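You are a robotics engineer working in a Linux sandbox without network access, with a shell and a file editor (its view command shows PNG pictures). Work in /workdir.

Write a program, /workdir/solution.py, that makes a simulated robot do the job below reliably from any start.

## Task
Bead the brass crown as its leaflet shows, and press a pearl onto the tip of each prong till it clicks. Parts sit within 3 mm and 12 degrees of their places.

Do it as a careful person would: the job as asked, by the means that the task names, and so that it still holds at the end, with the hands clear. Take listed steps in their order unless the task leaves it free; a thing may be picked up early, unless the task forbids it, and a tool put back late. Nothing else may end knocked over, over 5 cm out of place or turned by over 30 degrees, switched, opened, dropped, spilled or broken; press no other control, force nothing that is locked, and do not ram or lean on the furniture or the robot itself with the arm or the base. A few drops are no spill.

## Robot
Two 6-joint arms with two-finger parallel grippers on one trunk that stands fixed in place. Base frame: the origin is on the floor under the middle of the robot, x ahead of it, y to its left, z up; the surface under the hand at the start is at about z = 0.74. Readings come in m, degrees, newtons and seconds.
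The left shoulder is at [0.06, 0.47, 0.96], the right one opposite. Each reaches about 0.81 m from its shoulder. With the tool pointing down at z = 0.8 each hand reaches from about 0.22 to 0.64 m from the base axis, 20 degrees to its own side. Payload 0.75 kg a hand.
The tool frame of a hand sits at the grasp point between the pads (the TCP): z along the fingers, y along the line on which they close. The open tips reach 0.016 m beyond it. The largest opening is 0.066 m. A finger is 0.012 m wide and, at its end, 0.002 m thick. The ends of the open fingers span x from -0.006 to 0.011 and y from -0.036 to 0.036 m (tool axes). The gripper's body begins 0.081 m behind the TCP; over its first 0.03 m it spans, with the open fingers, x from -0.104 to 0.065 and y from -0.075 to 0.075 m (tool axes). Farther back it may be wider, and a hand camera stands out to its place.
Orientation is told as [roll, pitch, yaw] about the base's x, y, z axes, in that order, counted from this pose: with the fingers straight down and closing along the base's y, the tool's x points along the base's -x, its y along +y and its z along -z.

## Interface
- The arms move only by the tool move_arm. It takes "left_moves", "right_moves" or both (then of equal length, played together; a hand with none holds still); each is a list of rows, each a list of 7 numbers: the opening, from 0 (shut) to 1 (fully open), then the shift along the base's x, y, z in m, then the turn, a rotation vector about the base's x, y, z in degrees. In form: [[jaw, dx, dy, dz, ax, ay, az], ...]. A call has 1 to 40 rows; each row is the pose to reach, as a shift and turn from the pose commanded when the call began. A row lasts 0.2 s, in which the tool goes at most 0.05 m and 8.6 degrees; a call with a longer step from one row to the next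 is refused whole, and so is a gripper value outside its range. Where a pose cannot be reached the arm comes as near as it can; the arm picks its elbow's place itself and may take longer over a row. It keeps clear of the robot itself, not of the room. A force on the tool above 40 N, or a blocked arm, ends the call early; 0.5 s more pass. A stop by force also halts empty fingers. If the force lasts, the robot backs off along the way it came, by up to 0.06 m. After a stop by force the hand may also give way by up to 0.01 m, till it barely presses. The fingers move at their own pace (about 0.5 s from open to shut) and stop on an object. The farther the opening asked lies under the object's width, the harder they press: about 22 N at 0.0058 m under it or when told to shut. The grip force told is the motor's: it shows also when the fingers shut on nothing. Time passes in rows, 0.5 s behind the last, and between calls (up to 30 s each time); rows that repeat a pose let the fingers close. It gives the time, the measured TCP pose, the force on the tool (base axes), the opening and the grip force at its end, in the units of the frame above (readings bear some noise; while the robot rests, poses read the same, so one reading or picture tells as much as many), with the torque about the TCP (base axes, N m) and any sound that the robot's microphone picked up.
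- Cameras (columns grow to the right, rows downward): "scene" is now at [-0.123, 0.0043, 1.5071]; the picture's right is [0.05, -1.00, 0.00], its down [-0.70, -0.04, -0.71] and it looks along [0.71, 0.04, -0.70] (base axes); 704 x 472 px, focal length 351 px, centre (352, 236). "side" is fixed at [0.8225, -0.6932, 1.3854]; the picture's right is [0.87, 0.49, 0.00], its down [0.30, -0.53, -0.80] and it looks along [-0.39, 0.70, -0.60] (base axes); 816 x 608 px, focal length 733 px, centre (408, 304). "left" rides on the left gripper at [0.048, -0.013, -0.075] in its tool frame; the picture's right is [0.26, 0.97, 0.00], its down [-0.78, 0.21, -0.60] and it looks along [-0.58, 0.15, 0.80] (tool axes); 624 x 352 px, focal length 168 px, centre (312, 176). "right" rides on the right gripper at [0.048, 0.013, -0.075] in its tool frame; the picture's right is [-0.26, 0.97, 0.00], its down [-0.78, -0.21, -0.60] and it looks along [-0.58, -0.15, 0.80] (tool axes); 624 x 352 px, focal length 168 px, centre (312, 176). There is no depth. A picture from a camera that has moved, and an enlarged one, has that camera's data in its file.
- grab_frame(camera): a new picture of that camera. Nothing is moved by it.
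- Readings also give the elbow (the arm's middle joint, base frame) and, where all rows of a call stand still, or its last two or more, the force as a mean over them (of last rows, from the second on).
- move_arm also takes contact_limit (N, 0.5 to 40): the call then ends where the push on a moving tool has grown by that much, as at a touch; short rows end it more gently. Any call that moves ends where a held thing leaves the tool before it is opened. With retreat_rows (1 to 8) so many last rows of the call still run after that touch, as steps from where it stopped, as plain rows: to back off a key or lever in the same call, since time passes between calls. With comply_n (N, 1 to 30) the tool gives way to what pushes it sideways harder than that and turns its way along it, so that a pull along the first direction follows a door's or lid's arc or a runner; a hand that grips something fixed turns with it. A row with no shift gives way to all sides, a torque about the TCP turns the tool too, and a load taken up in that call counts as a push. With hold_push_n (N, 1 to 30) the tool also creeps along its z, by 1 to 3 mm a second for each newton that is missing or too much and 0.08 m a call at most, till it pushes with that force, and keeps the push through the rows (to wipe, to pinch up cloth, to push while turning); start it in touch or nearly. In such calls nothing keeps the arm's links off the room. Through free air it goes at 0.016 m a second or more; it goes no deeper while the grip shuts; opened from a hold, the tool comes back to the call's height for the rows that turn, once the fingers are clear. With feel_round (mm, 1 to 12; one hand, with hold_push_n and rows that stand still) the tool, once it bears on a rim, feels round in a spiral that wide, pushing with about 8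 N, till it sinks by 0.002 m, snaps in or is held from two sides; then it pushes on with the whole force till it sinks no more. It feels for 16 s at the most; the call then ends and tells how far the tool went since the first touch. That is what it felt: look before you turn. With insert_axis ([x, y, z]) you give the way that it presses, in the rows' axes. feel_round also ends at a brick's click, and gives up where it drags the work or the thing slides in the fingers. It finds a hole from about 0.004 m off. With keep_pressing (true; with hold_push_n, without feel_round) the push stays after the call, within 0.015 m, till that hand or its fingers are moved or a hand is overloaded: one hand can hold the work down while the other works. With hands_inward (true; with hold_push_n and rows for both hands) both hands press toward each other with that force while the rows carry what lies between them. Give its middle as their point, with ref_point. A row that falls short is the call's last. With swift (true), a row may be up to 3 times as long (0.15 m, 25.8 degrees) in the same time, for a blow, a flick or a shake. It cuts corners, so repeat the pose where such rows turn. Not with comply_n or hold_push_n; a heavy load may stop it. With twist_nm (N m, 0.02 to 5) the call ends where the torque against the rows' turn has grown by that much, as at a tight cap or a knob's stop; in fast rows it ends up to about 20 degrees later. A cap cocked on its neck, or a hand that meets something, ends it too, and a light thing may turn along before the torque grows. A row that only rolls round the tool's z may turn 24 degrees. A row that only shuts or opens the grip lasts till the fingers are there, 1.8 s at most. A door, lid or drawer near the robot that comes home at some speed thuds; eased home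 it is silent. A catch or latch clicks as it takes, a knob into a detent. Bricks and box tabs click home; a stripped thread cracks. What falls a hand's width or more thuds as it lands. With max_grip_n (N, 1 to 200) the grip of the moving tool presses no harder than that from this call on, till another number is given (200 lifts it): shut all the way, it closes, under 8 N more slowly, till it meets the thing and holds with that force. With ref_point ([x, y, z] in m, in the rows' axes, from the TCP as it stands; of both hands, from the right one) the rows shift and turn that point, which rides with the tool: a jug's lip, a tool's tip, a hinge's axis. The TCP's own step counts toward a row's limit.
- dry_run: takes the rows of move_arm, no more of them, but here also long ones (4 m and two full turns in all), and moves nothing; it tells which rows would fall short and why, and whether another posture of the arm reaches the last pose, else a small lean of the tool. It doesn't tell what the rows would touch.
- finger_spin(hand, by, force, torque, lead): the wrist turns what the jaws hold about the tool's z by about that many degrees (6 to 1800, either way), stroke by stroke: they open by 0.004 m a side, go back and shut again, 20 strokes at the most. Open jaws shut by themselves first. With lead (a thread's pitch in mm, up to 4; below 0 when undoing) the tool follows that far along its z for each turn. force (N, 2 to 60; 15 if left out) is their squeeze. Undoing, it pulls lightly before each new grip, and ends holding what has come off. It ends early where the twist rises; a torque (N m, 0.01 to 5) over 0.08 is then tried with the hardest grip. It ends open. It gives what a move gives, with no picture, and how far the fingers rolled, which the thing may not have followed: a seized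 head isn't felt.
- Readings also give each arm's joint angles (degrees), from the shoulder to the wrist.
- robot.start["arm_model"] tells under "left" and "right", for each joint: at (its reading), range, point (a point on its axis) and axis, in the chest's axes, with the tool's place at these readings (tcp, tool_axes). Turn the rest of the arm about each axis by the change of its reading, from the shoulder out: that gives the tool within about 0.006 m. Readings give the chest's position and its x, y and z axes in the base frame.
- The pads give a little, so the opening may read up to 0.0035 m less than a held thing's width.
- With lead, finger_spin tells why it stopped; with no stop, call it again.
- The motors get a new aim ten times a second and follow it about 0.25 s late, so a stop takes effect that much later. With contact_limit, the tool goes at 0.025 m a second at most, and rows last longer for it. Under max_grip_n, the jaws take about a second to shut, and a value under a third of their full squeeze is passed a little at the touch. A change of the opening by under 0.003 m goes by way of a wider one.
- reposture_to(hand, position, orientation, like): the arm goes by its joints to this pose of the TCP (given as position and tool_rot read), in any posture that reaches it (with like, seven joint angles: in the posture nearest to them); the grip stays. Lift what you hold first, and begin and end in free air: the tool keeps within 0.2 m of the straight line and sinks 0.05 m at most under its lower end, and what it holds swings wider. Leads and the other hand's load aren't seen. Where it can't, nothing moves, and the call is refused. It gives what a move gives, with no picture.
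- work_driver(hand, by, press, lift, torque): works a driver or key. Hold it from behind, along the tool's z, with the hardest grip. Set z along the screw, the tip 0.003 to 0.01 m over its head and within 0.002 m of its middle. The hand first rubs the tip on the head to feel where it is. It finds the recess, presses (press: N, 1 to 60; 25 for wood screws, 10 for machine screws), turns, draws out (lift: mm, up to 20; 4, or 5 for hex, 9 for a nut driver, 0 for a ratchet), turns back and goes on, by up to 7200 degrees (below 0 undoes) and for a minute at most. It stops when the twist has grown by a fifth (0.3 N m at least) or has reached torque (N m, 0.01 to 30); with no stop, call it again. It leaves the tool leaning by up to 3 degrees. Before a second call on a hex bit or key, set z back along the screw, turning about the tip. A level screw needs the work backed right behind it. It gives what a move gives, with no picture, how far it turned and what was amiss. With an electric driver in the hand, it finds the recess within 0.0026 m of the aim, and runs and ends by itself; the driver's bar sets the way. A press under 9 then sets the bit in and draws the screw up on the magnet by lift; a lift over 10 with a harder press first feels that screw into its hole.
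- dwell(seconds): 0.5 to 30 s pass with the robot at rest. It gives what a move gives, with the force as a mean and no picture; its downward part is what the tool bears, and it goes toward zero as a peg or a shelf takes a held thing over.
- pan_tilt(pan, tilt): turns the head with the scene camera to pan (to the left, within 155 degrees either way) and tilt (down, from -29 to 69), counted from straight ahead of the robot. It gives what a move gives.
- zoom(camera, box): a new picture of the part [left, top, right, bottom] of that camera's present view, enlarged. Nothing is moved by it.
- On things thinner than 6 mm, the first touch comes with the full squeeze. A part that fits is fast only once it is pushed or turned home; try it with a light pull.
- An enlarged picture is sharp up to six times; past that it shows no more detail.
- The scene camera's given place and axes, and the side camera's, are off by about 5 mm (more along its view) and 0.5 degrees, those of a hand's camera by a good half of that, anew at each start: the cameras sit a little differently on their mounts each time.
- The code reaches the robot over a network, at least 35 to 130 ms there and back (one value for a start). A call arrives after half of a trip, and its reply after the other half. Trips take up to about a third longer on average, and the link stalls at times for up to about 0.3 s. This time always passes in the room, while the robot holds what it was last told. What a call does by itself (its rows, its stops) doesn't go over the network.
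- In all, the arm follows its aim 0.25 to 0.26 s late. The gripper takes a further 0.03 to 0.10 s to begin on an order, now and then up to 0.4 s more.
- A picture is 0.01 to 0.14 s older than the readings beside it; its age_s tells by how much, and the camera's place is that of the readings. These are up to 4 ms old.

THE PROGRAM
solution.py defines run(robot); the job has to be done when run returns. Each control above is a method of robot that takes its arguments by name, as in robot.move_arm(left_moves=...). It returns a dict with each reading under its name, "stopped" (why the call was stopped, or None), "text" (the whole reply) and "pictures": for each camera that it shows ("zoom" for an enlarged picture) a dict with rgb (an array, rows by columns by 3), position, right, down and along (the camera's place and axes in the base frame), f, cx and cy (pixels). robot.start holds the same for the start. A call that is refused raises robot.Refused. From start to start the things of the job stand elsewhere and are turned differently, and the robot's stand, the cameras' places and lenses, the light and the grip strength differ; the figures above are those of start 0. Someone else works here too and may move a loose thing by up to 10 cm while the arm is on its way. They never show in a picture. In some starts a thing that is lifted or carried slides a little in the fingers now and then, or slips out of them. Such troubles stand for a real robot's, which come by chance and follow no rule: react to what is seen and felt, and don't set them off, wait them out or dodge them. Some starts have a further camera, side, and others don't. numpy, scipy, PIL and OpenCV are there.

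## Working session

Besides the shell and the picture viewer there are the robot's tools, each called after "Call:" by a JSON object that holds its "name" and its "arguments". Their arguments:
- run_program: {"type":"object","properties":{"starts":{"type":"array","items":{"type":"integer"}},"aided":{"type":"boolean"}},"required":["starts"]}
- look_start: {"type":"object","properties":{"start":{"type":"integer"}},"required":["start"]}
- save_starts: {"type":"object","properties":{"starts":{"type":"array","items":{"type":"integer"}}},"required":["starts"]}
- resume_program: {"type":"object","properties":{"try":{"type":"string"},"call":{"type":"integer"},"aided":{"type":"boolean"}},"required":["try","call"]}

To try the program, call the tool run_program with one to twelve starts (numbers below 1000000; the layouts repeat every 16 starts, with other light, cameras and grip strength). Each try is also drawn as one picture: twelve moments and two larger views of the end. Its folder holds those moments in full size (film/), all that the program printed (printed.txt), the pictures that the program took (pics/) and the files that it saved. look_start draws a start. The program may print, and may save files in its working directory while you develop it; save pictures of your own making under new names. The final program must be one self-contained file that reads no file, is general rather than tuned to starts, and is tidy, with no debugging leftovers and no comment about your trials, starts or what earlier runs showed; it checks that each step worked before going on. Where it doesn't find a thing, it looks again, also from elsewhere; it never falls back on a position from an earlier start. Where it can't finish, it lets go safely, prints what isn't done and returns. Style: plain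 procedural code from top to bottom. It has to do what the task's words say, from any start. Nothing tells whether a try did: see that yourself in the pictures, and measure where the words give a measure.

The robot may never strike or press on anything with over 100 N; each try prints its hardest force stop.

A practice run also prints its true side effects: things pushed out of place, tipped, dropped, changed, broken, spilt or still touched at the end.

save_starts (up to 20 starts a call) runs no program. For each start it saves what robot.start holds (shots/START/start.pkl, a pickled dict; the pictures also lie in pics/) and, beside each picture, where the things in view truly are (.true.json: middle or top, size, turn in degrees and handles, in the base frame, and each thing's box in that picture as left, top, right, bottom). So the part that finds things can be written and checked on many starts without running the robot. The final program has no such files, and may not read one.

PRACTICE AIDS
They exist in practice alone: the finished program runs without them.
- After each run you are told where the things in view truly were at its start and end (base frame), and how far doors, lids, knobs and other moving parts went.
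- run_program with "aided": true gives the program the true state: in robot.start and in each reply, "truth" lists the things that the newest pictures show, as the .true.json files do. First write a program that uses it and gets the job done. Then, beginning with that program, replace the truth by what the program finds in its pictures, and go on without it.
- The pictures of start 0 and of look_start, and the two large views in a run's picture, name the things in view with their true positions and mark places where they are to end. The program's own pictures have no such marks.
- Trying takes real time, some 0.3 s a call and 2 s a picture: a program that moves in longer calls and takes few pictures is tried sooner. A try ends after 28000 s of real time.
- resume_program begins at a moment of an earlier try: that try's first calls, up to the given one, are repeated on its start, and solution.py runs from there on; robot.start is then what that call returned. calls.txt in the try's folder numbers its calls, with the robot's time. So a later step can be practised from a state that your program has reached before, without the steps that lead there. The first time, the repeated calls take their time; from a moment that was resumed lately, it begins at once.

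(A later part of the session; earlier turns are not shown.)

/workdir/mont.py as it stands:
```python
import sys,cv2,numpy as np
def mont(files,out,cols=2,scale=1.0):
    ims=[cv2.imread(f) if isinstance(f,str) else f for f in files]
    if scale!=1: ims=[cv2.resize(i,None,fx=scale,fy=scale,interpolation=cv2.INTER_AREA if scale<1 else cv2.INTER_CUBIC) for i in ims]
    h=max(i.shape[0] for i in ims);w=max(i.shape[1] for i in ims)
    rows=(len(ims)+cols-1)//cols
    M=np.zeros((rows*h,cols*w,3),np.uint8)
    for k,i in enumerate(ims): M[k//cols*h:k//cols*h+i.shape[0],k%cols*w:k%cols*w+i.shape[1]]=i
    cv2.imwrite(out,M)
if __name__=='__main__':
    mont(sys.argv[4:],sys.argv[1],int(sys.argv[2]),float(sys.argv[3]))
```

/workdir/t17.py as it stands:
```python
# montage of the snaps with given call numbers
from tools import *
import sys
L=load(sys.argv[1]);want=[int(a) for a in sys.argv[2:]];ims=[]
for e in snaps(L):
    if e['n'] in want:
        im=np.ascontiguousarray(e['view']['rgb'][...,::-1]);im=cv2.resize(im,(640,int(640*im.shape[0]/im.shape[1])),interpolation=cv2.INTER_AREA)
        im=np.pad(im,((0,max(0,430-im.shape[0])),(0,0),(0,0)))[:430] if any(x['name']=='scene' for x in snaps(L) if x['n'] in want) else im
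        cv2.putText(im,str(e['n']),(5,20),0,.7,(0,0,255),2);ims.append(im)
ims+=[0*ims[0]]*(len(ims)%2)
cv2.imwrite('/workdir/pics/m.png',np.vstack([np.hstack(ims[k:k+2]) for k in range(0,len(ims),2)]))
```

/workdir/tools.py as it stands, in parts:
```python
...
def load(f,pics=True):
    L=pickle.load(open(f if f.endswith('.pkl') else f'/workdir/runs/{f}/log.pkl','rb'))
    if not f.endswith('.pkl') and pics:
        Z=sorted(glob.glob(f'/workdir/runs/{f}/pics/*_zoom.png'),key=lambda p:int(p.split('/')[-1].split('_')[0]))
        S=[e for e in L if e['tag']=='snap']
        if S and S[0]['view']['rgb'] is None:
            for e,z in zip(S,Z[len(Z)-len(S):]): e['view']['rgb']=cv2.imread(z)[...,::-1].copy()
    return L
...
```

Call:
{"name": "run_program", "arguments": {"starts": [37,53,69,42,58,74], "aided": true}}

```text
start 37: the program ran to its end; ended at 204 s after 96 calls; force stops 0; side effects: none; picture: runs/037_start37/film.png
truly, at the start (base frame, m): blue crown bead middle [0.432, 0.099, 0.747], turned 105.0 degrees; green crown bead middle [0.449, -0.008, 0.747], turned 128.0 degrees; red crown bead middle [0.339, 0.136, 0.749], turned -117.0 degrees; green crown bead middle [0.547, 0.389, 0.747], turned 155.0 degrees; red crown bead middle [0.526, 0.256, 0.756], turned 54.0 degrees; yellow crown bead middle [0.446, -0.067, 0.745], turned -53.0 degrees; red crown bead middle [0.599, 0.338, 0.749], turned 74.0 degrees; green crown bead middle [0.439, 0.146, 0.747], turned -96.0 degrees; blue crown bead middle [0.477, 0.357, 0.747], turned -35.0 degrees; pearl middle [0.451, -0.427, 0.747], turned -97.0 degrees; pearl middle [0.525, -0.439, 0.747], turned 62.0 degrees; pearl middle [0.565, -0.431, 0.747], turned 44.0 degrees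; pearl middle [0.408, -0.133, 0.747], turned 129.0 degrees; pearl middle [0.349, -0.256, 0.747], turned 147.0 degrees; pearl middle [0.44, -0.186, 0.747], turned -72.0 degrees; pearl middle [0.659, -0.171, 0.747], turned -122.0 degrees
truly, at the end (base frame, m): blue crown bead middle [0.432, 0.099, 0.747], turned 105.0 degrees; green crown bead middle [0.449, -0.008, 0.747], turned 128.0 degrees; red crown bead middle [0.339, 0.136, 0.749], turned -117.0 degrees; green crown bead middle [0.547, 0.389, 0.747], turned 155.0 degrees; red crown bead middle [0.527, 0.252, 0.756], turned 77.0 degrees; yellow crown bead middle [0.446, -0.067, 0.745], turned -53.0 degrees; red crown bead middle [0.599, 0.338, 0.749], turned 74.0 degrees; green crown bead middle [0.439, 0.146, 0.747], turned -96.0 degrees; blue crown bead middle [0.477, 0.357, 0.747], turned -35.0 degrees; pearl middle [0.451, -0.427, 0.747], turned -97.0 degrees; pearl middle [0.525, -0.439, 0.747], turned 62.0 degrees; pearl middle [0.565, -0.431, 0.747], turned 44.0 degrees; pearl middle [0.408, -0.133, 0.747], turned 129.0 degrees; pearl middle [0.349, -0.256, 0.747], turned 147.0 degrees; pearl middle [0.44, -0.186, 0.747], turned -72.0 degrees; pearl middle [0.659, -0.171, 0.747], turned -122.0 degrees
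3 0 [([0.449, -0.008, 0.747], 0), ([0.339, 0.136, 0.749], 0), ([0.547, 0.389, 0.747], 0), ([0.527, 0.252, 0.756], 1), ([0.599, 0.338, 0.749], 0), ([0.439, 0.146, 0.747], 0)]
wall 537 cpu 57

start 53: the program ran to its end; ended at 153 s after 74 calls; force stops 0; side effects: none; picture: runs/037_start53/film.png
truly, at the start (base frame, m): blue crown bead middle [0.432, 0.099, 0.747], turned 105.0 degrees; green crown bead middle [0.449, -0.008, 0.747], turned 128.0 degrees; red crown bead middle [0.339, 0.136, 0.749], turned -117.0 degrees; green crown bead middle [0.547, 0.389, 0.747], turned 155.0 degrees; red crown bead middle [0.526, 0.256, 0.756], turned 54.0 degrees; yellow crown bead middle [0.446, -0.067, 0.745], turned -53.0 degrees; red crown bead middle [0.599, 0.338, 0.749], turned 74.0 degrees; green crown bead middle [0.439, 0.146, 0.747], turned -96.0 degrees; blue crown bead middle [0.477, 0.357, 0.747], turned -35.0 degrees; pearl middle [0.451, -0.427, 0.747], turned -97.0 degrees; pearl middle [0.525, -0.439, 0.747], turned 62.0 degrees; pearl middle [0.565, -0.431, 0.747], turned 44.0 degrees; pearl middle [0.408, -0.133, 0.747], turned 129.0 degrees; pearl middle [0.349, -0.256, 0.747], turned 147.0 degrees; pearl middle [0.44, -0.186, 0.747], turned -72.0 degrees; pearl middle [0.659, -0.171, 0.747], turned -122.0 degrees
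truly, at the end (base frame, m): blue crown bead middle [0.432, 0.099, 0.747], turned 105.0 degrees; green crown bead middle [0.449, -0.008, 0.747], turned 128.0 degrees; red crown bead middle [0.339, 0.136, 0.749], turned -117.0 degrees; green crown bead middle [0.547, 0.389, 0.747], turned 155.0 degrees; red crown bead middle [0.544, 0.238, 0.756], turned 89.0 degrees; yellow crown bead middle [0.446, -0.067, 0.745], turned -53.0 degrees; red crown bead middle [0.599, 0.338, 0.749], turned 74.0 degrees; green crown bead middle [0.439, 0.146, 0.747], turned -96.0 degrees; blue crown bead middle [0.477, 0.357, 0.747], turned -35.0 degrees; pearl middle [0.451, -0.427, 0.747], turned -97.0 degrees; pearl middle [0.525, -0.439, 0.747], turned 62.0 degrees; pearl middle [0.565, -0.431, 0.747], turned 44.0 degrees; pearl middle [0.408, -0.133, 0.747], turned 129.0 degrees; pearl middle [0.349, -0.256, 0.747], turned 147.0 degrees; pearl middle [0.44, -0.186, 0.747], turned -72.0 degrees; pearl middle [0.659, -0.171, 0.747], turned -122.0 degrees
Traceback (most recent call last):
  File "solution.py", line 1628, in run
    try: _run(_W(robot))
         ~~~~^^^^^^^^^^^
  File "solution.py", line 1597, in run
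    say("END", len(pinned), "dragged", cell["trays"]["left"][1] - cell["homes"]["left"][1])
                                       ~~~~~~~~~~~~~^^^^^^^^
KeyError: 'left'

wall 391 cpu 44

start 69: the program ran to its end; ended at 324 s after 154 calls; force stops 0; side effects: none; picture: runs/037_start69/film.png
truly, at the start (base frame, m): blue crown bead middle [0.432, 0.099, 0.747], turned 105.0 degrees; green crown bead middle [0.449, -0.008, 0.747], turned 128.0 degrees; red crown bead middle [0.339, 0.136, 0.749], turned -117.0 degrees; green crown bead middle [0.546, 0.389, 0.747], turned 155.0 degrees; red crown bead middle [0.526, 0.256, 0.756], turned 54.0 degrees; yellow crown bead middle [0.446, -0.067, 0.745], turned -52.0 degrees; red crown bead middle [0.598, 0.338, 0.749], turned 74.0 degrees; green crown bead middle [0.439, 0.146, 0.747], turned -96.0 degrees; blue crown bead middle [0.477, 0.357, 0.747], turned -35.0 degrees; pearl middle [0.451, -0.427, 0.747], turned -97.0 degrees; pearl middle [0.525, -0.439, 0.747], turned 62.0 degrees; pearl middle [0.566, -0.431, 0.747], turned 44.0 degrees; pearl middle [0.408, -0.133, 0.747], turned 129.0 degrees; pearl middle [0.349, -0.256, 0.747], turned 147.0 degrees; pearl middle [0.44, -0.186, 0.747], turned -72.0 degrees; pearl middle [0.659, -0.17, 0.747], turned -122.0 degrees
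truly, at the end (base frame, m): blue crown bead middle [0.432, 0.099, 0.747], turned 105.0 degrees; green crown bead middle [0.449, -0.008, 0.747], turned 128.0 degrees; red crown bead middle [0.339, 0.136, 0.749], turned -117.0 degrees; green crown bead middle [0.546, 0.389, 0.747], turned 155.0 degrees; red crown bead middle [0.528, 0.235, 0.757], turned 88.0 degrees; yellow crown bead middle [0.446, -0.067, 0.745], turned -52.0 degrees; red crown bead middle [0.595, 0.342, 0.749], turned 66.0 degrees; green crown bead middle [0.439, 0.146, 0.747], turned -96.0 degrees; blue crown bead middle [0.477, 0.357, 0.747], turned -35.0 degrees; pearl middle [0.451, -0.427, 0.747], turned -97.0 degrees; pearl middle [0.525, -0.439, 0.747], turned 62.0 degrees; pearl middle [0.566, -0.431, 0.747], turned 44.0 degrees; pearl middle [0.408, -0.133, 0.747], turned 129.0 degrees; pearl middle [0.349, -0.256, 0.747], turned 147.0 degrees; pearl middle [0.44, -0.186, 0.747], turned -72.0 degrees; pearl middle [0.659, -0.17, 0.747], turned -122.0 degrees
Traceback (most recent call last):
  File "solution.py", line 1628, in run
    try: _run(_W(robot))
         ~~~~^^^^^^^^^^^
  File "solution.py", line 1597, in run
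    say("END", len(pinned), "dragged", cell["trays"]["left"][1] - cell["homes"]["left"][1])
                                       ~~~~~~~~~~~~~^^^^^^^^
KeyError: 'left'

wall 836 cpu 87

start 42: the program ran to its end; ended at 160 s after 80 calls; force stops 0; side effects: none; picture: runs/037_start42/film.png
truly, at the start (base frame, m): blue crown bead middle [0.701, 0.291, 0.747], turned 83.0 degrees; green crown bead middle [0.53, 0.299, 0.753], turned 48.0 degrees; red crown bead middle [0.415, 0.012, 0.749], turned -14.0 degrees; green crown bead middle [0.43, 0.387, 0.747], turned 77.0 degrees; red crown bead middle [0.619, 0.272, 0.756], turned -94.0 degrees; yellow crown bead middle [0.568, 0.446, 0.745], turned 104.0 degrees; red crown bead middle [0.635, 0.449, 0.749], turned -78.0 degrees; green crown bead middle [0.41, 0.051, 0.747], turned 117.0 degrees; blue crown bead middle [0.433, 0.263, 0.747], turned -119.0 degrees; pearl middle [0.572, -0.076, 0.747], turned -66.0 degrees; pearl middle [0.352, -0.129, 0.747], turned 24.0 degrees; pearl middle [0.503, -0.376, 0.747], turned -73.0 degrees; pearl middle [0.583, -0.346, 0.747], turned -137.0 degrees; pearl middle [0.614, -0.211, 0.753], turned -114.0 degrees; pearl middle [0.452, -0.285, 0.747], turned -67.0 degrees; pearl middle [0.525, -0.259, 0.753], turned 11.0 degrees
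truly, at the end (base frame, m): blue crown bead middle [0.701, 0.291, 0.747], turned 83.0 degrees; green crown bead middle [0.504, 0.33, 0.753], turned 39.0 degrees; red crown bead middle [0.415, 0.012, 0.749], turned -14.0 degrees; green crown bead middle [0.43, 0.387, 0.747], turned 77.0 degrees; red crown bead middle [0.602, 0.267, 0.755], turned -101.0 degrees; yellow crown bead middle [0.568, 0.446, 0.745], turned 104.0 degrees; red crown bead middle [0.635, 0.449, 0.749], turned -78.0 degrees; green crown bead middle [0.41, 0.051, 0.747], turned 117.0 degrees; blue crown bead middle [0.433, 0.263, 0.747], turned -119.0 degrees; pearl middle [0.572, -0.076, 0.747], turned -66.0 degrees; pearl middle [0.352, -0.129, 0.747], turned 24.0 degrees; pearl middle [0.503, -0.376, 0.747], turned -73.0 degrees; pearl middle [0.583, -0.346, 0.747], turned -137.0 degrees; pearl middle [0.614, -0.211, 0.753], turned -114.0 degrees; pearl middle [0.452, -0.285, 0.747], turned -67.0 degrees; pearl middle [0.525, -0.259, 0.753], turned 11.0 degrees
2 0 [([0.504, 0.33, 0.753], 0), ([0.415, 0.012, 0.749], 0), ([0.43, 0.387, 0.747], 0), ([0.602, 0.267, 0.755], 0), ([0.635, 0.449, 0.749], 0), ([0.41, 0.051, 0.747], 0)]
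wall 424 cpu 42

start 58: the program ran to its end; ended at 138 s after 65 calls; force stops 0; side effects: none; picture: runs/037_start58/film.png
truly, at the start (base frame, m): blue crown bead middle [0.701, 0.291, 0.747], turned 83.0 degrees; green crown bead middle [0.53, 0.299, 0.753], turned 48.0 degrees; red crown bead middle [0.415, 0.012, 0.749], turned -14.0 degrees; green crown bead middle [0.43, 0.387, 0.747], turned 77.0 degrees; red crown bead middle [0.619, 0.272, 0.756], turned -94.0 degrees; yellow crown bead middle [0.568, 0.446, 0.745], turned 104.0 degrees; red crown bead middle [0.635, 0.449, 0.749], turned -78.0 degrees; green crown bead middle [0.41, 0.051, 0.747], turned 117.0 degrees; blue crown bead middle [0.433, 0.263, 0.747], turned -119.0 degrees; pearl middle [0.572, -0.076, 0.747], turned -66.0 degrees; pearl middle [0.352, -0.129, 0.747], turned 24.0 degrees; pearl middle [0.503, -0.376, 0.747], turned -73.0 degrees; pearl middle [0.583, -0.346, 0.747], turned -137.0 degrees; pearl middle [0.614, -0.211, 0.753], turned -114.0 degrees; pearl middle [0.452, -0.285, 0.747], turned -67.0 degrees; pearl middle [0.525, -0.259, 0.753], turned 11.0 degrees
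truly, at the end (base frame, m): blue crown bead middle [0.701, 0.291, 0.747], turned 83.0 degrees; green crown bead middle [0.506, 0.312, 0.753], turned 52.0 degrees; red crown bead middle [0.415, 0.012, 0.749], turned -14.0 degrees; green crown bead middle [0.43, 0.387, 0.747], turned 77.0 degrees; red crown bead middle [0.588, 0.29, 0.756], turned -93.0 degrees; yellow crown bead middle [0.568, 0.446, 0.745], turned 104.0 degrees; red crown bead middle [0.635, 0.449, 0.749], turned -78.0 degrees; green crown bead middle [0.41, 0.051, 0.747], turned 117.0 degrees; blue crown bead middle [0.433, 0.263, 0.747], turned -119.0 degrees; pearl middle [0.572, -0.076, 0.747], turned -66.0 degrees; pearl middle [0.352, -0.129, 0.747], turned 24.0 degrees; pearl middle [0.503, -0.376, 0.747], turned -73.0 degrees; pearl middle [0.583, -0.346, 0.747], turned -137.0 degrees; pearl middle [0.614, -0.211, 0.753], turned -114.0 degrees; pearl middle [0.452, -0.285, 0.747], turned -67.0 degrees; pearl middle [0.525, -0.259, 0.753], turned 11.0 degrees
2 1 [([0.506, 0.312, 0.753], 0), ([0.415, 0.012, 0.749], 0), ([0.43, 0.387, 0.747], 0), ([0.589, 0.29, 0.756], 3), ([0.635, 0.449, 0.749], 0), ([0.41, 0.051, 0.747], 0)]
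wall 359 cpu 42

start 74: the program ran to its end; ended at 152 s after 73 calls; force stops 0; side effects: none; picture: runs/037_start74/film.png
truly, at the start (base frame, m): blue crown bead middle [0.701, 0.291, 0.747], turned 83.0 degrees; green crown bead middle [0.53, 0.299, 0.753], turned 48.0 degrees; red crown bead middle [0.415, 0.012, 0.749], turned -14.0 degrees; green crown bead middle [0.43, 0.387, 0.747], turned 77.0 degrees; red crown bead middle [0.619, 0.272, 0.756], turned -94.0 degrees; yellow crown bead middle [0.568, 0.446, 0.745], turned 104.0 degrees; red crown bead middle [0.635, 0.449, 0.749], turned -78.0 degrees; green crown bead middle [0.41, 0.051, 0.747], turned 117.0 degrees; blue crown bead middle [0.433, 0.263, 0.747], turned -119.0 degrees; pearl middle [0.572, -0.076, 0.747], turned -66.0 degrees; pearl middle [0.352, -0.129, 0.747], turned 24.0 degrees; pearl middle [0.503, -0.376, 0.747], turned -73.0 degrees; pearl middle [0.583, -0.346, 0.747], turned -137.0 degrees; pearl middle [0.614, -0.211, 0.753], turned -114.0 degrees; pearl middle [0.452, -0.285, 0.747], turned -67.0 degrees; pearl middle [0.525, -0.259, 0.753], turned 11.0 degrees
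truly, at the end (base frame, m): blue crown bead middle [0.701, 0.291, 0.747], turned 83.0 degrees; green crown bead middle [0.497, 0.334, 0.753], turned 40.0 degrees; red crown bead middle [0.415, 0.012, 0.749], turned -14.0 degrees; green crown bead middle [0.43, 0.387, 0.747], turned 77.0 degrees; red crown bead middle [0.591, 0.271, 0.755], turned -66.0 degrees; yellow crown bead middle [0.568, 0.446, 0.745], turned 104.0 degrees; red crown bead middle [0.635, 0.449, 0.749], turned -78.0 degrees; green crown bead middle [0.41, 0.051, 0.747], turned 117.0 degrees; blue crown bead middle [0.433, 0.263, 0.747], turned -119.0 degrees; pearl middle [0.572, -0.076, 0.747], turned -66.0 degrees; pearl middle [0.352, -0.129, 0.747], turned 24.0 degrees; pearl middle [0.503, -0.376, 0.747], turned -73.0 degrees; pearl middle [0.583, -0.346, 0.747], turned -137.0 degrees; pearl middle [0.614, -0.211, 0.753], turned -114.0 degrees; pearl middle [0.452, -0.285, 0.747], turned -67.0 degrees; pearl middle [0.525, -0.259, 0.753], turned 11.0 degrees
2 0 [([0.497, 0.334, 0.753], 0), ([0.415, 0.012, 0.749], 0), ([0.43, 0.387, 0.747], 0), ([0.591, 0.271, 0.755], 0), ([0.635, 0.449, 0.749], 0), ([0.41, 0.051, 0.747], 0)]
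wall 386 cpu 43
```

```bash
cd /workdir; for s in 37 53 69 42 58 74; do echo "== $s grip $(python3 -c "
from tools import *
L=load('037_start$s',False);print(max(e['r'].get('left_grip_force',0) for e in L if e['tag']=='call'), [round(float(e['best']),2) for e in L if e['tag']=='trays'][::2])")"; grep -E "PIN|PLAN|rocked|lifted|END|stopped" runs/037_start$s/say.txt | cut -c1-125; done
```

```text
== 37 grip 33.6 [0.85, 0.86, 0.86, 0.62]
  18 PIN [1.5 4.5 -0.0] dragged [0.0 0.0 0.0]
  18 PLAN left red [526.8 252.0 746.0] [542.8 252.0 746.0] tilt 10 room 0.0026 0.0071 rock True -18
  27 rocked 0.0176 [520.9 254.9 746.2]
  29 rocked 0.0175 [519.3 255.0 746.1]
  31 rocked 0.0175 [518.7 255.0 746.2]
  33 lifted 0.0175 [517.5 255.5 753.5]
  44 PIN [0.3 4.9 -0.0] dragged [9.4 4.0 0.0]
  44 PLAN left red [535.1 253.7 746.0] [525.9 246.0 746.0] tilt 10 room 0.0025 0.0033 rock True -3
  55 rocked 0.0171 [532.5 255.5 746.0]
  57 rocked 0.0171 [532.4 254.9 746.2]
  59 rocked 0.0171 [532.9 255.2 746.3]
  61 lifted 0.0172 [531.5 255.7 754.1]
  72 PIN [-0.5 5.0 -0.0] dragged [-3.3 2.6 0.0]
  72 PLAN left red [519.5 249.0 746.0] [534.6 243.6 746.0] tilt 10 room 0.0024 0.0046 rock True 5
  79 rocked 0.0174 [515.3 251.4 746.0]
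  81 rocked 0.0174 [516.5 251.9 745.9]
  83 rocked 0.0170 [516.8 252.0 746.0]
  85 lifted 0.0170 [514.9 252.9 753.5]
  96 END 0 dragged [11.3 9.9 0.0]
== 53 grip 28.4 [0.76, 0.59, 0.25]
  18 PIN [0.4 4.0 -0.0] dragged [0.0 0.0 0.0]
  18 PLAN left red [523.6 260.2 746.0] [539.6 260.2 746.0] tilt 10 room 0.0034 0.0075 rock True -6
  30 rocked 0.0175 [516.3 254.0 750.7]
  32 rocked 0.0175 [515.5 253.9 749.4]
  34 rocked 0.0174 [515.2 252.7 749.0]
  36 lifted 0.0174 [514.4 251.2 755.9]
  47 PIN [4.5 9.7 -0.0] dragged [23.3 8.7 0.0]
  47 PLAN left red [534.4 255.7 746.0] [542.4 241.8 746.0] tilt 4 room 0.0005 0.0041 rock True -33
  58 rocked 0.0173 [525.9 256.7 749.8]
  60 rocked 0.0173 [526.0 256.6 749.5]
  62 rocked 0.0173 [525.6 256.6 749.7]
  64 lifted 0.0173 [522.7 258.0 754.8]
== 69 grip 33.8 [0.74, 0.74, 0.74, 0.77, 0.57, 0.27]
  18 PIN [2.2 3.9 -0.0] dragged [0.0 0.0 0.0]
  18 PLAN left red [523.6 260.4 746.0] [539.6 260.4 746.0] tilt 10 room 0.0029 0.0068 rock True -29
  36 rocked 0.0177 [518.9 261.7 751.4]
  38 rocked 0.0176 [519.8 262.6 751.9]
  40 rocked 0.0173 [520.5 263.9 752.1]
  42 lifted 0.0173 [518.9 264.5 759.5]
  53 PIN [0.4 3.4 -0.0] dragged [7.3 -0.7 0.0]
  53 PLAN left red [540.7 265.9 746.0] [531.5 258.1 746.0] tilt 4 room 0.0035 0.0034 rock True -8
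  63 rocked 0.0176 [530.4 261.4 751.9]
  65 rocked 0.0175 [529.3 262.0 751.1]
  67 rocked 0.0175 [529.1 262.6 751.6]
  69 lifted 0.0175 [526.1 263.0 757.7]
  79 PIN [0.2 3.9 -0.0] dragged [0.5 5.9 0.0]
  79 PLAN left red [523.2 263.9 746.0] [519.7 244.2 746.0] tilt 10 room 0.0034 0.0060 rock True -3
  86 rocked 0.0174 [517.0 258.5 751.9]
  88 rocked 0.0174 [516.8 258.3 752.1]
  90 rocked 0.0174 [517.3 258.1 752.4]
  92 lifted 0.0174 [515.9 258.1 759.2]
 103 PIN [-0.1 4.4 -0.0] dragged [-2.1 -7.3 0.0]
 103 PLAN left red [516.1 245.8 746.0] [531.2 251.3 746.0] tilt 10 room 0.0030 0.0049 rock True 1
 110 rocked 0.0173 [508.1 240.4 752.2]
 112 rocked 0.0173 [507.7 240.0 752.3]
 114 rocked 0.0173 [508.8 239.6 752.6]
 116 lifted 0.0173 [507.5 240.1 759.2]
 127 PIN [2.0 10.2 -0.0] dragged [10.6 4.7 0.0]
 127 PLAN left red [526.4 251.6 746.0] [534.4 237.8 746.0] tilt 4 room 0.0006 0.0039 rock True -19
 137 rocked 0.0177 [516.9 249.4 752.4]
 139 rocked 0.0175 [515.6 248.9 752.5]
 141 rocked 0.0174 [515.1 248.4 752.3]
 143 lifted 0.0174 [512.7 249.7 758.5]
== 42 grip 33.4 [0.89, 0.87, 0.87]
  18 PIN [-5.3 -4.2 -0.0] dragged [0.0 0.0 0.0]
  18 PLAN left red [611.6 268.5 746.0] [603.6 282.4 746.0] tilt 16 room 0.0008 0.0059 rock True -35
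  31 rocked 0.0178 [606.5 266.2 752.7]
  33 rocked 0.0175 [605.7 265.5 752.3]
  35 rocked 0.0175 [605.0 264.1 752.4]
  37 lifted 0.0174 [603.1 264.9 758.6]
  47 PIN [-3.3 -2.7 -0.0] dragged [-10.6 20.7 0.0]
  47 PLAN left red [593.9 279.5 746.0] [596.7 263.7 746.0] tilt 10 room 0.0030 0.0049 rock True -42
  63 rocked 0.0179 [587.5 278.6 750.8]
  65 rocked 0.0179 [587.1 278.8 750.8]
  67 rocked 0.0179 [586.9 278.5 751.0]
  69 lifted 0.0179 [589.1 278.0 762.1]
  80 END 0 dragged [-12.0 21.9 0.0]
== 58 grip 27.6 [0.72, 0.73, 0.73]
  18 PIN [-7.6 -5.4 -0.0] dragged [0.0 0.0 0.0]
  18 PLAN left red [618.5 277.0 746.0] [621.3 292.7 746.0] tilt 28 room 0.0046 0.0038 rock False 5
  26 lifted 0.0173 [614.6 275.6 753.8]
  36 PIN [-6.1 -6.4 -0.0] dragged [1.9 21.2 0.0]
  36 PLAN left red [615.6 293.5 746.0] [595.6 293.5 746.0] tilt 16 room -0.0000 0.0101 rock True -44
  49 rocked 0.0176 [611.8 293.5 752.2]
  51 rocked 0.0173 [610.2 293.6 751.9]
  53 rocked 0.0173 [609.3 293.9 751.9]
  55 lifted 0.0173 [609.5 294.4 758.6]
  65 PIN [-3.7 -3.5 -0.0] dragged [-28.0 18.6 0.0]
  65 END 1 dragged [-28.0 18.6 0.0]
== 74 grip 33.7 [0.82, 0.81, 0.81]
  18 PIN [-5.7 -4.7 -0.0] dragged [0.0 0.0 0.0]
  18 PLAN left red [608.3 281.4 746.0] [600.3 295.3 746.0] tilt 16 room 0.0004 0.0055 rock True -35
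  29 rocked 0.0181 [604.6 278.0 757.4]
  31 rocked 0.0180 [603.8 278.7 757.7]
  33 rocked 0.0180 [602.4 278.6 757.7]
  35 lifted 0.0174 [601.0 279.5 764.5]
  45 PIN [-3.9 -4.5 -0.0] dragged [-14.6 25.9 0.0]
  45 PLAN left red [587.5 299.8 746.0] [591.0 280.1 746.0] tilt 10 room 0.0016 0.0037 rock True -40
  56 rocked 0.0178 [582.0 296.8 757.8]
  58 rocked 0.0178 [581.3 296.8 757.9]
  60 rocked 0.0178 [579.9 297.1 758.2]
  62 lifted 0.0178 [579.9 297.4 767.9]
  73 END 0 dragged [-20.7 29.2 0.0]
```

```bash
cd /workdir && cat > t36.py <<'E'
from tools import *
import sys
for r in sys.argv[1:]:
    L=load(r,False);print('==',r);p=None
    for e in L:
        if e['tag']=='plan': p=e['plan']['part']['foot']
        if e['tag']=='survey' and 'left' in e['trays']: a,m=e['trays']['left'];print('  tray',m[:2].round(3),'yaw %.1f'%np.degrees(np.arctan2(a[1,0],a[0,0])))
        if e['tag']=='call' and e['r'].get('truth'): T=e['r']['truth']
        if e['tag']=='call' and 'left_moves' in e['kw']: F=e['r']['left_force']
        if e['tag']=='say' and e['text'].split()[1] in('rocked','lifted','before','survey') and p is not None:
            t=min([t for t in T if t['name'].startswith('red')],key=lambda t:np.linalg.norm(np.array(t['centre'])-p),default=None)
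            if t: print('    ',e['text'][:11],t['centre'],'tilt',t['tilt'],'yaw',t['yaw'],'Fz',F[2])
E
python3 t36.py 037_start69 037_start53 037_start37 037_start58 | cut -c1-90; python3 t17.py 037_start69 36 42 67 69 90 92 114 116 150 151
```

```text
== 037_start69
  tray [0.576 0.201] yaw 4.5
       28 before [0.526, 0.256, 0.756] tilt 0 yaw 54.0 Fz -6.8
       33 before [0.526, 0.256, 0.756] tilt 0 yaw 54.0 Fz -5.2
       36 rocked [0.528, 0.258, 0.757] tilt 2 yaw 54.0 Fz -1.9
       38 rocked [0.529, 0.259, 0.757] tilt 4 yaw 53.0 Fz -3.1
       40 rocked [0.53, 0.261, 0.757] tilt 5 yaw 50.0 Fz -0.7
       42 lifted [0.528, 0.262, 0.764] tilt 6 yaw 50.0 Fz -9.5
       53 survey [0.543, 0.261, 0.757] tilt 4 yaw 57.0 Fz 0.4
  tray [0.583 0.2  ] yaw -2.4
       60 before [0.543, 0.261, 0.757] tilt 4 yaw 57.0 Fz 0.2
       63 rocked [0.54, 0.261, 0.756] tilt 3 yaw 62.0 Fz 5.3
       65 rocked [0.538, 0.262, 0.757] tilt 3 yaw 63.0 Fz 5.3
       67 rocked [0.538, 0.262, 0.757] tilt 3 yaw 63.0 Fz 7.8
       69 lifted [0.535, 0.263, 0.763] tilt 4 yaw 64.0 Fz -9.0
       79 survey [0.525, 0.259, 0.757] tilt 2 yaw 66.0 Fz 0.2
  tray [0.576 0.206] yaw 7.2
       83 before [0.525, 0.259, 0.757] tilt 2 yaw 67.0 Fz 4.2
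       86 rocked [0.525, 0.259, 0.757] tilt 2 yaw 69.0 Fz 6.1
       88 rocked [0.524, 0.259, 0.757] tilt 3 yaw 70.0 Fz 7.0
       90 rocked [0.524, 0.259, 0.757] tilt 4 yaw 70.0 Fz 5.0
       92 lifted [0.523, 0.259, 0.764] tilt 4 yaw 70.0 Fz -9.4
      103 survey [0.518, 0.241, 0.757] tilt 2 yaw 71.0 Fz 0.1
  tray [0.574 0.193] yaw 11.8
      107 before [0.518, 0.241, 0.757] tilt 2 yaw 71.0 Fz 4.0
      110 rocked [0.517, 0.242, 0.757] tilt 2 yaw 74.0 Fz 5.7
      112 rocked [0.516, 0.241, 0.757] tilt 3 yaw 75.0 Fz 5.0
      114 rocked [0.517, 0.241, 0.757] tilt 3 yaw 76.0 Fz 6.1
      116 lifted [0.516, 0.242, 0.764] tilt 4 yaw 76.0 Fz -9.4
      127 survey [0.528, 0.247, 0.757] tilt 1 yaw 77.0 Fz 1.1
  tray [0.587 0.205] yaw 12.1
      134 before [0.528, 0.247, 0.757] tilt 1 yaw 77.0 Fz -5.1
      137 rocked [0.527, 0.247, 0.757] tilt 0 yaw 80.0 Fz 7.8
      139 rocked [0.525, 0.247, 0.757] tilt 2 yaw 85.0 Fz 6.4
      141 rocked [0.523, 0.247, 0.757] tilt 2 yaw 87.0 Fz 7.5
      143 lifted [0.521, 0.248, 0.763] tilt 2 yaw 87.0 Fz -8.2
      154 survey [0.528, 0.235, 0.757] tilt 2 yaw 88.0 Fz 0.2
== 037_start53
  tray [0.574 0.2  ] yaw 4.1
       27 before [0.526, 0.256, 0.756] tilt 1 yaw 54.0 Fz -0.4
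       30 rocked [0.526, 0.253, 0.756] tilt 3 yaw 65.0 Fz 5.2
       32 rocked [0.525, 0.253, 0.756] tilt 2 yaw 65.0 Fz 5.4
       34 rocked [0.524, 0.252, 0.756] tilt 1 yaw 66.0 Fz 6.6
       36 lifted [0.523, 0.251, 0.763] tilt 2 yaw 66.0 Fz -9.5
       47 survey [0.537, 0.252, 0.756] tilt 2 yaw 68.0 Fz 0.9
  tray [0.597 0.209] yaw 12.1
       55 before [0.537, 0.252, 0.756] tilt 2 yaw 68.0 Fz 1.5
       58 rocked [0.537, 0.251, 0.756] tilt 3 yaw 74.0 Fz -1.0
       60 rocked [0.538, 0.25, 0.756] tilt 1 yaw 73.0 Fz -1.1
       62 rocked [0.538, 0.25, 0.756] tilt 3 yaw 75.0 Fz -0.9
       64 lifted [0.536, 0.251, 0.761] tilt 2 yaw 76.0 Fz -10.0
       74 survey [0.544, 0.238, 0.756] tilt 3 yaw 89.0 Fz 2.4
== 037_start37
  tray [0.578 0.192] yaw 4.1
       24 before [0.526, 0.256, 0.756] tilt 1 yaw 54.0 Fz 4.5
       27 rocked [0.524, 0.257, 0.756] tilt 1 yaw 56.0 Fz 5.4
       29 rocked [0.522, 0.257, 0.756] tilt 1 yaw 56.0 Fz 8.0
       31 rocked [0.521, 0.257, 0.756] tilt 1 yaw 56.0 Fz 8.2
       33 lifted [0.52, 0.258, 0.764] tilt 2 yaw 56.0 Fz -9.5
       44 survey [0.535, 0.258, 0.756] tilt 2 yaw 66.0 Fz 1.9
  tray [0.587 0.196] yaw 6.2
       52 before [0.535, 0.258, 0.756] tilt 2 yaw 66.0 Fz -0.9
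       55 rocked [0.534, 0.258, 0.757] tilt 2 yaw 68.0 Fz 5.6
       57 rocked [0.533, 0.258, 0.757] tilt 2 yaw 69.0 Fz 6.2
       59 rocked [0.531, 0.258, 0.757] tilt 5 yaw 68.0 Fz 5.9
       61 lifted [0.53, 0.259, 0.765] tilt 7 yaw 67.0 Fz -10.9
       72 survey [0.518, 0.253, 0.756] tilt 1 yaw 68.0 Fz -1.0
  tray [0.575 0.195] yaw 9.6
       76 before [0.518, 0.253, 0.756] tilt 1 yaw 68.0 Fz 3.7
       79 rocked [0.518, 0.255, 0.757] tilt 5 yaw 75.0 Fz 4.5
       81 rocked [0.517, 0.255, 0.757] tilt 5 yaw 75.0 Fz 5.4
       83 rocked [0.515, 0.255, 0.757] tilt 5 yaw 76.0 Fz 5.5
       85 lifted [0.514, 0.256, 0.764] tilt 1 yaw 76.0 Fz -9.2
       96 survey [0.527, 0.252, 0.756] tilt 1 yaw 77.0 Fz -0.9
  tray [0.589 0.202] yaw 12.1
== 037_start58
  tray [0.566 0.294] yaw 0.4
       23 before [0.618, 0.272, 0.756] tilt 2 yaw -85.0 Fz 5.3
       26 lifted [0.615, 0.272, 0.761] tilt 1 yaw -102.0 Fz -8.9
       36 survey [0.617, 0.288, 0.756] tilt 2 yaw -92.0 Fz -0.3
  tray [0.568 0.315] yaw -7.2
       46 before [0.617, 0.288, 0.756] tilt 2 yaw -92.0 Fz -7.0
       49 rocked [0.616, 0.289, 0.757] tilt 4 yaw -87.0 Fz 0.2
       51 rocked [0.614, 0.289, 0.757] tilt 3 yaw -84.0 Fz -3.3
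       53 rocked [0.613, 0.29, 0.757] tilt 2 yaw -83.0 Fz -0.8
       55 lifted [0.613, 0.29, 0.763] tilt 2 yaw -83.0 Fz -9.0
       65 survey [0.589, 0.29, 0.756] tilt 3 yaw -91.0 Fz -0.6
  tray [0.538 0.312] yaw 1.3
```

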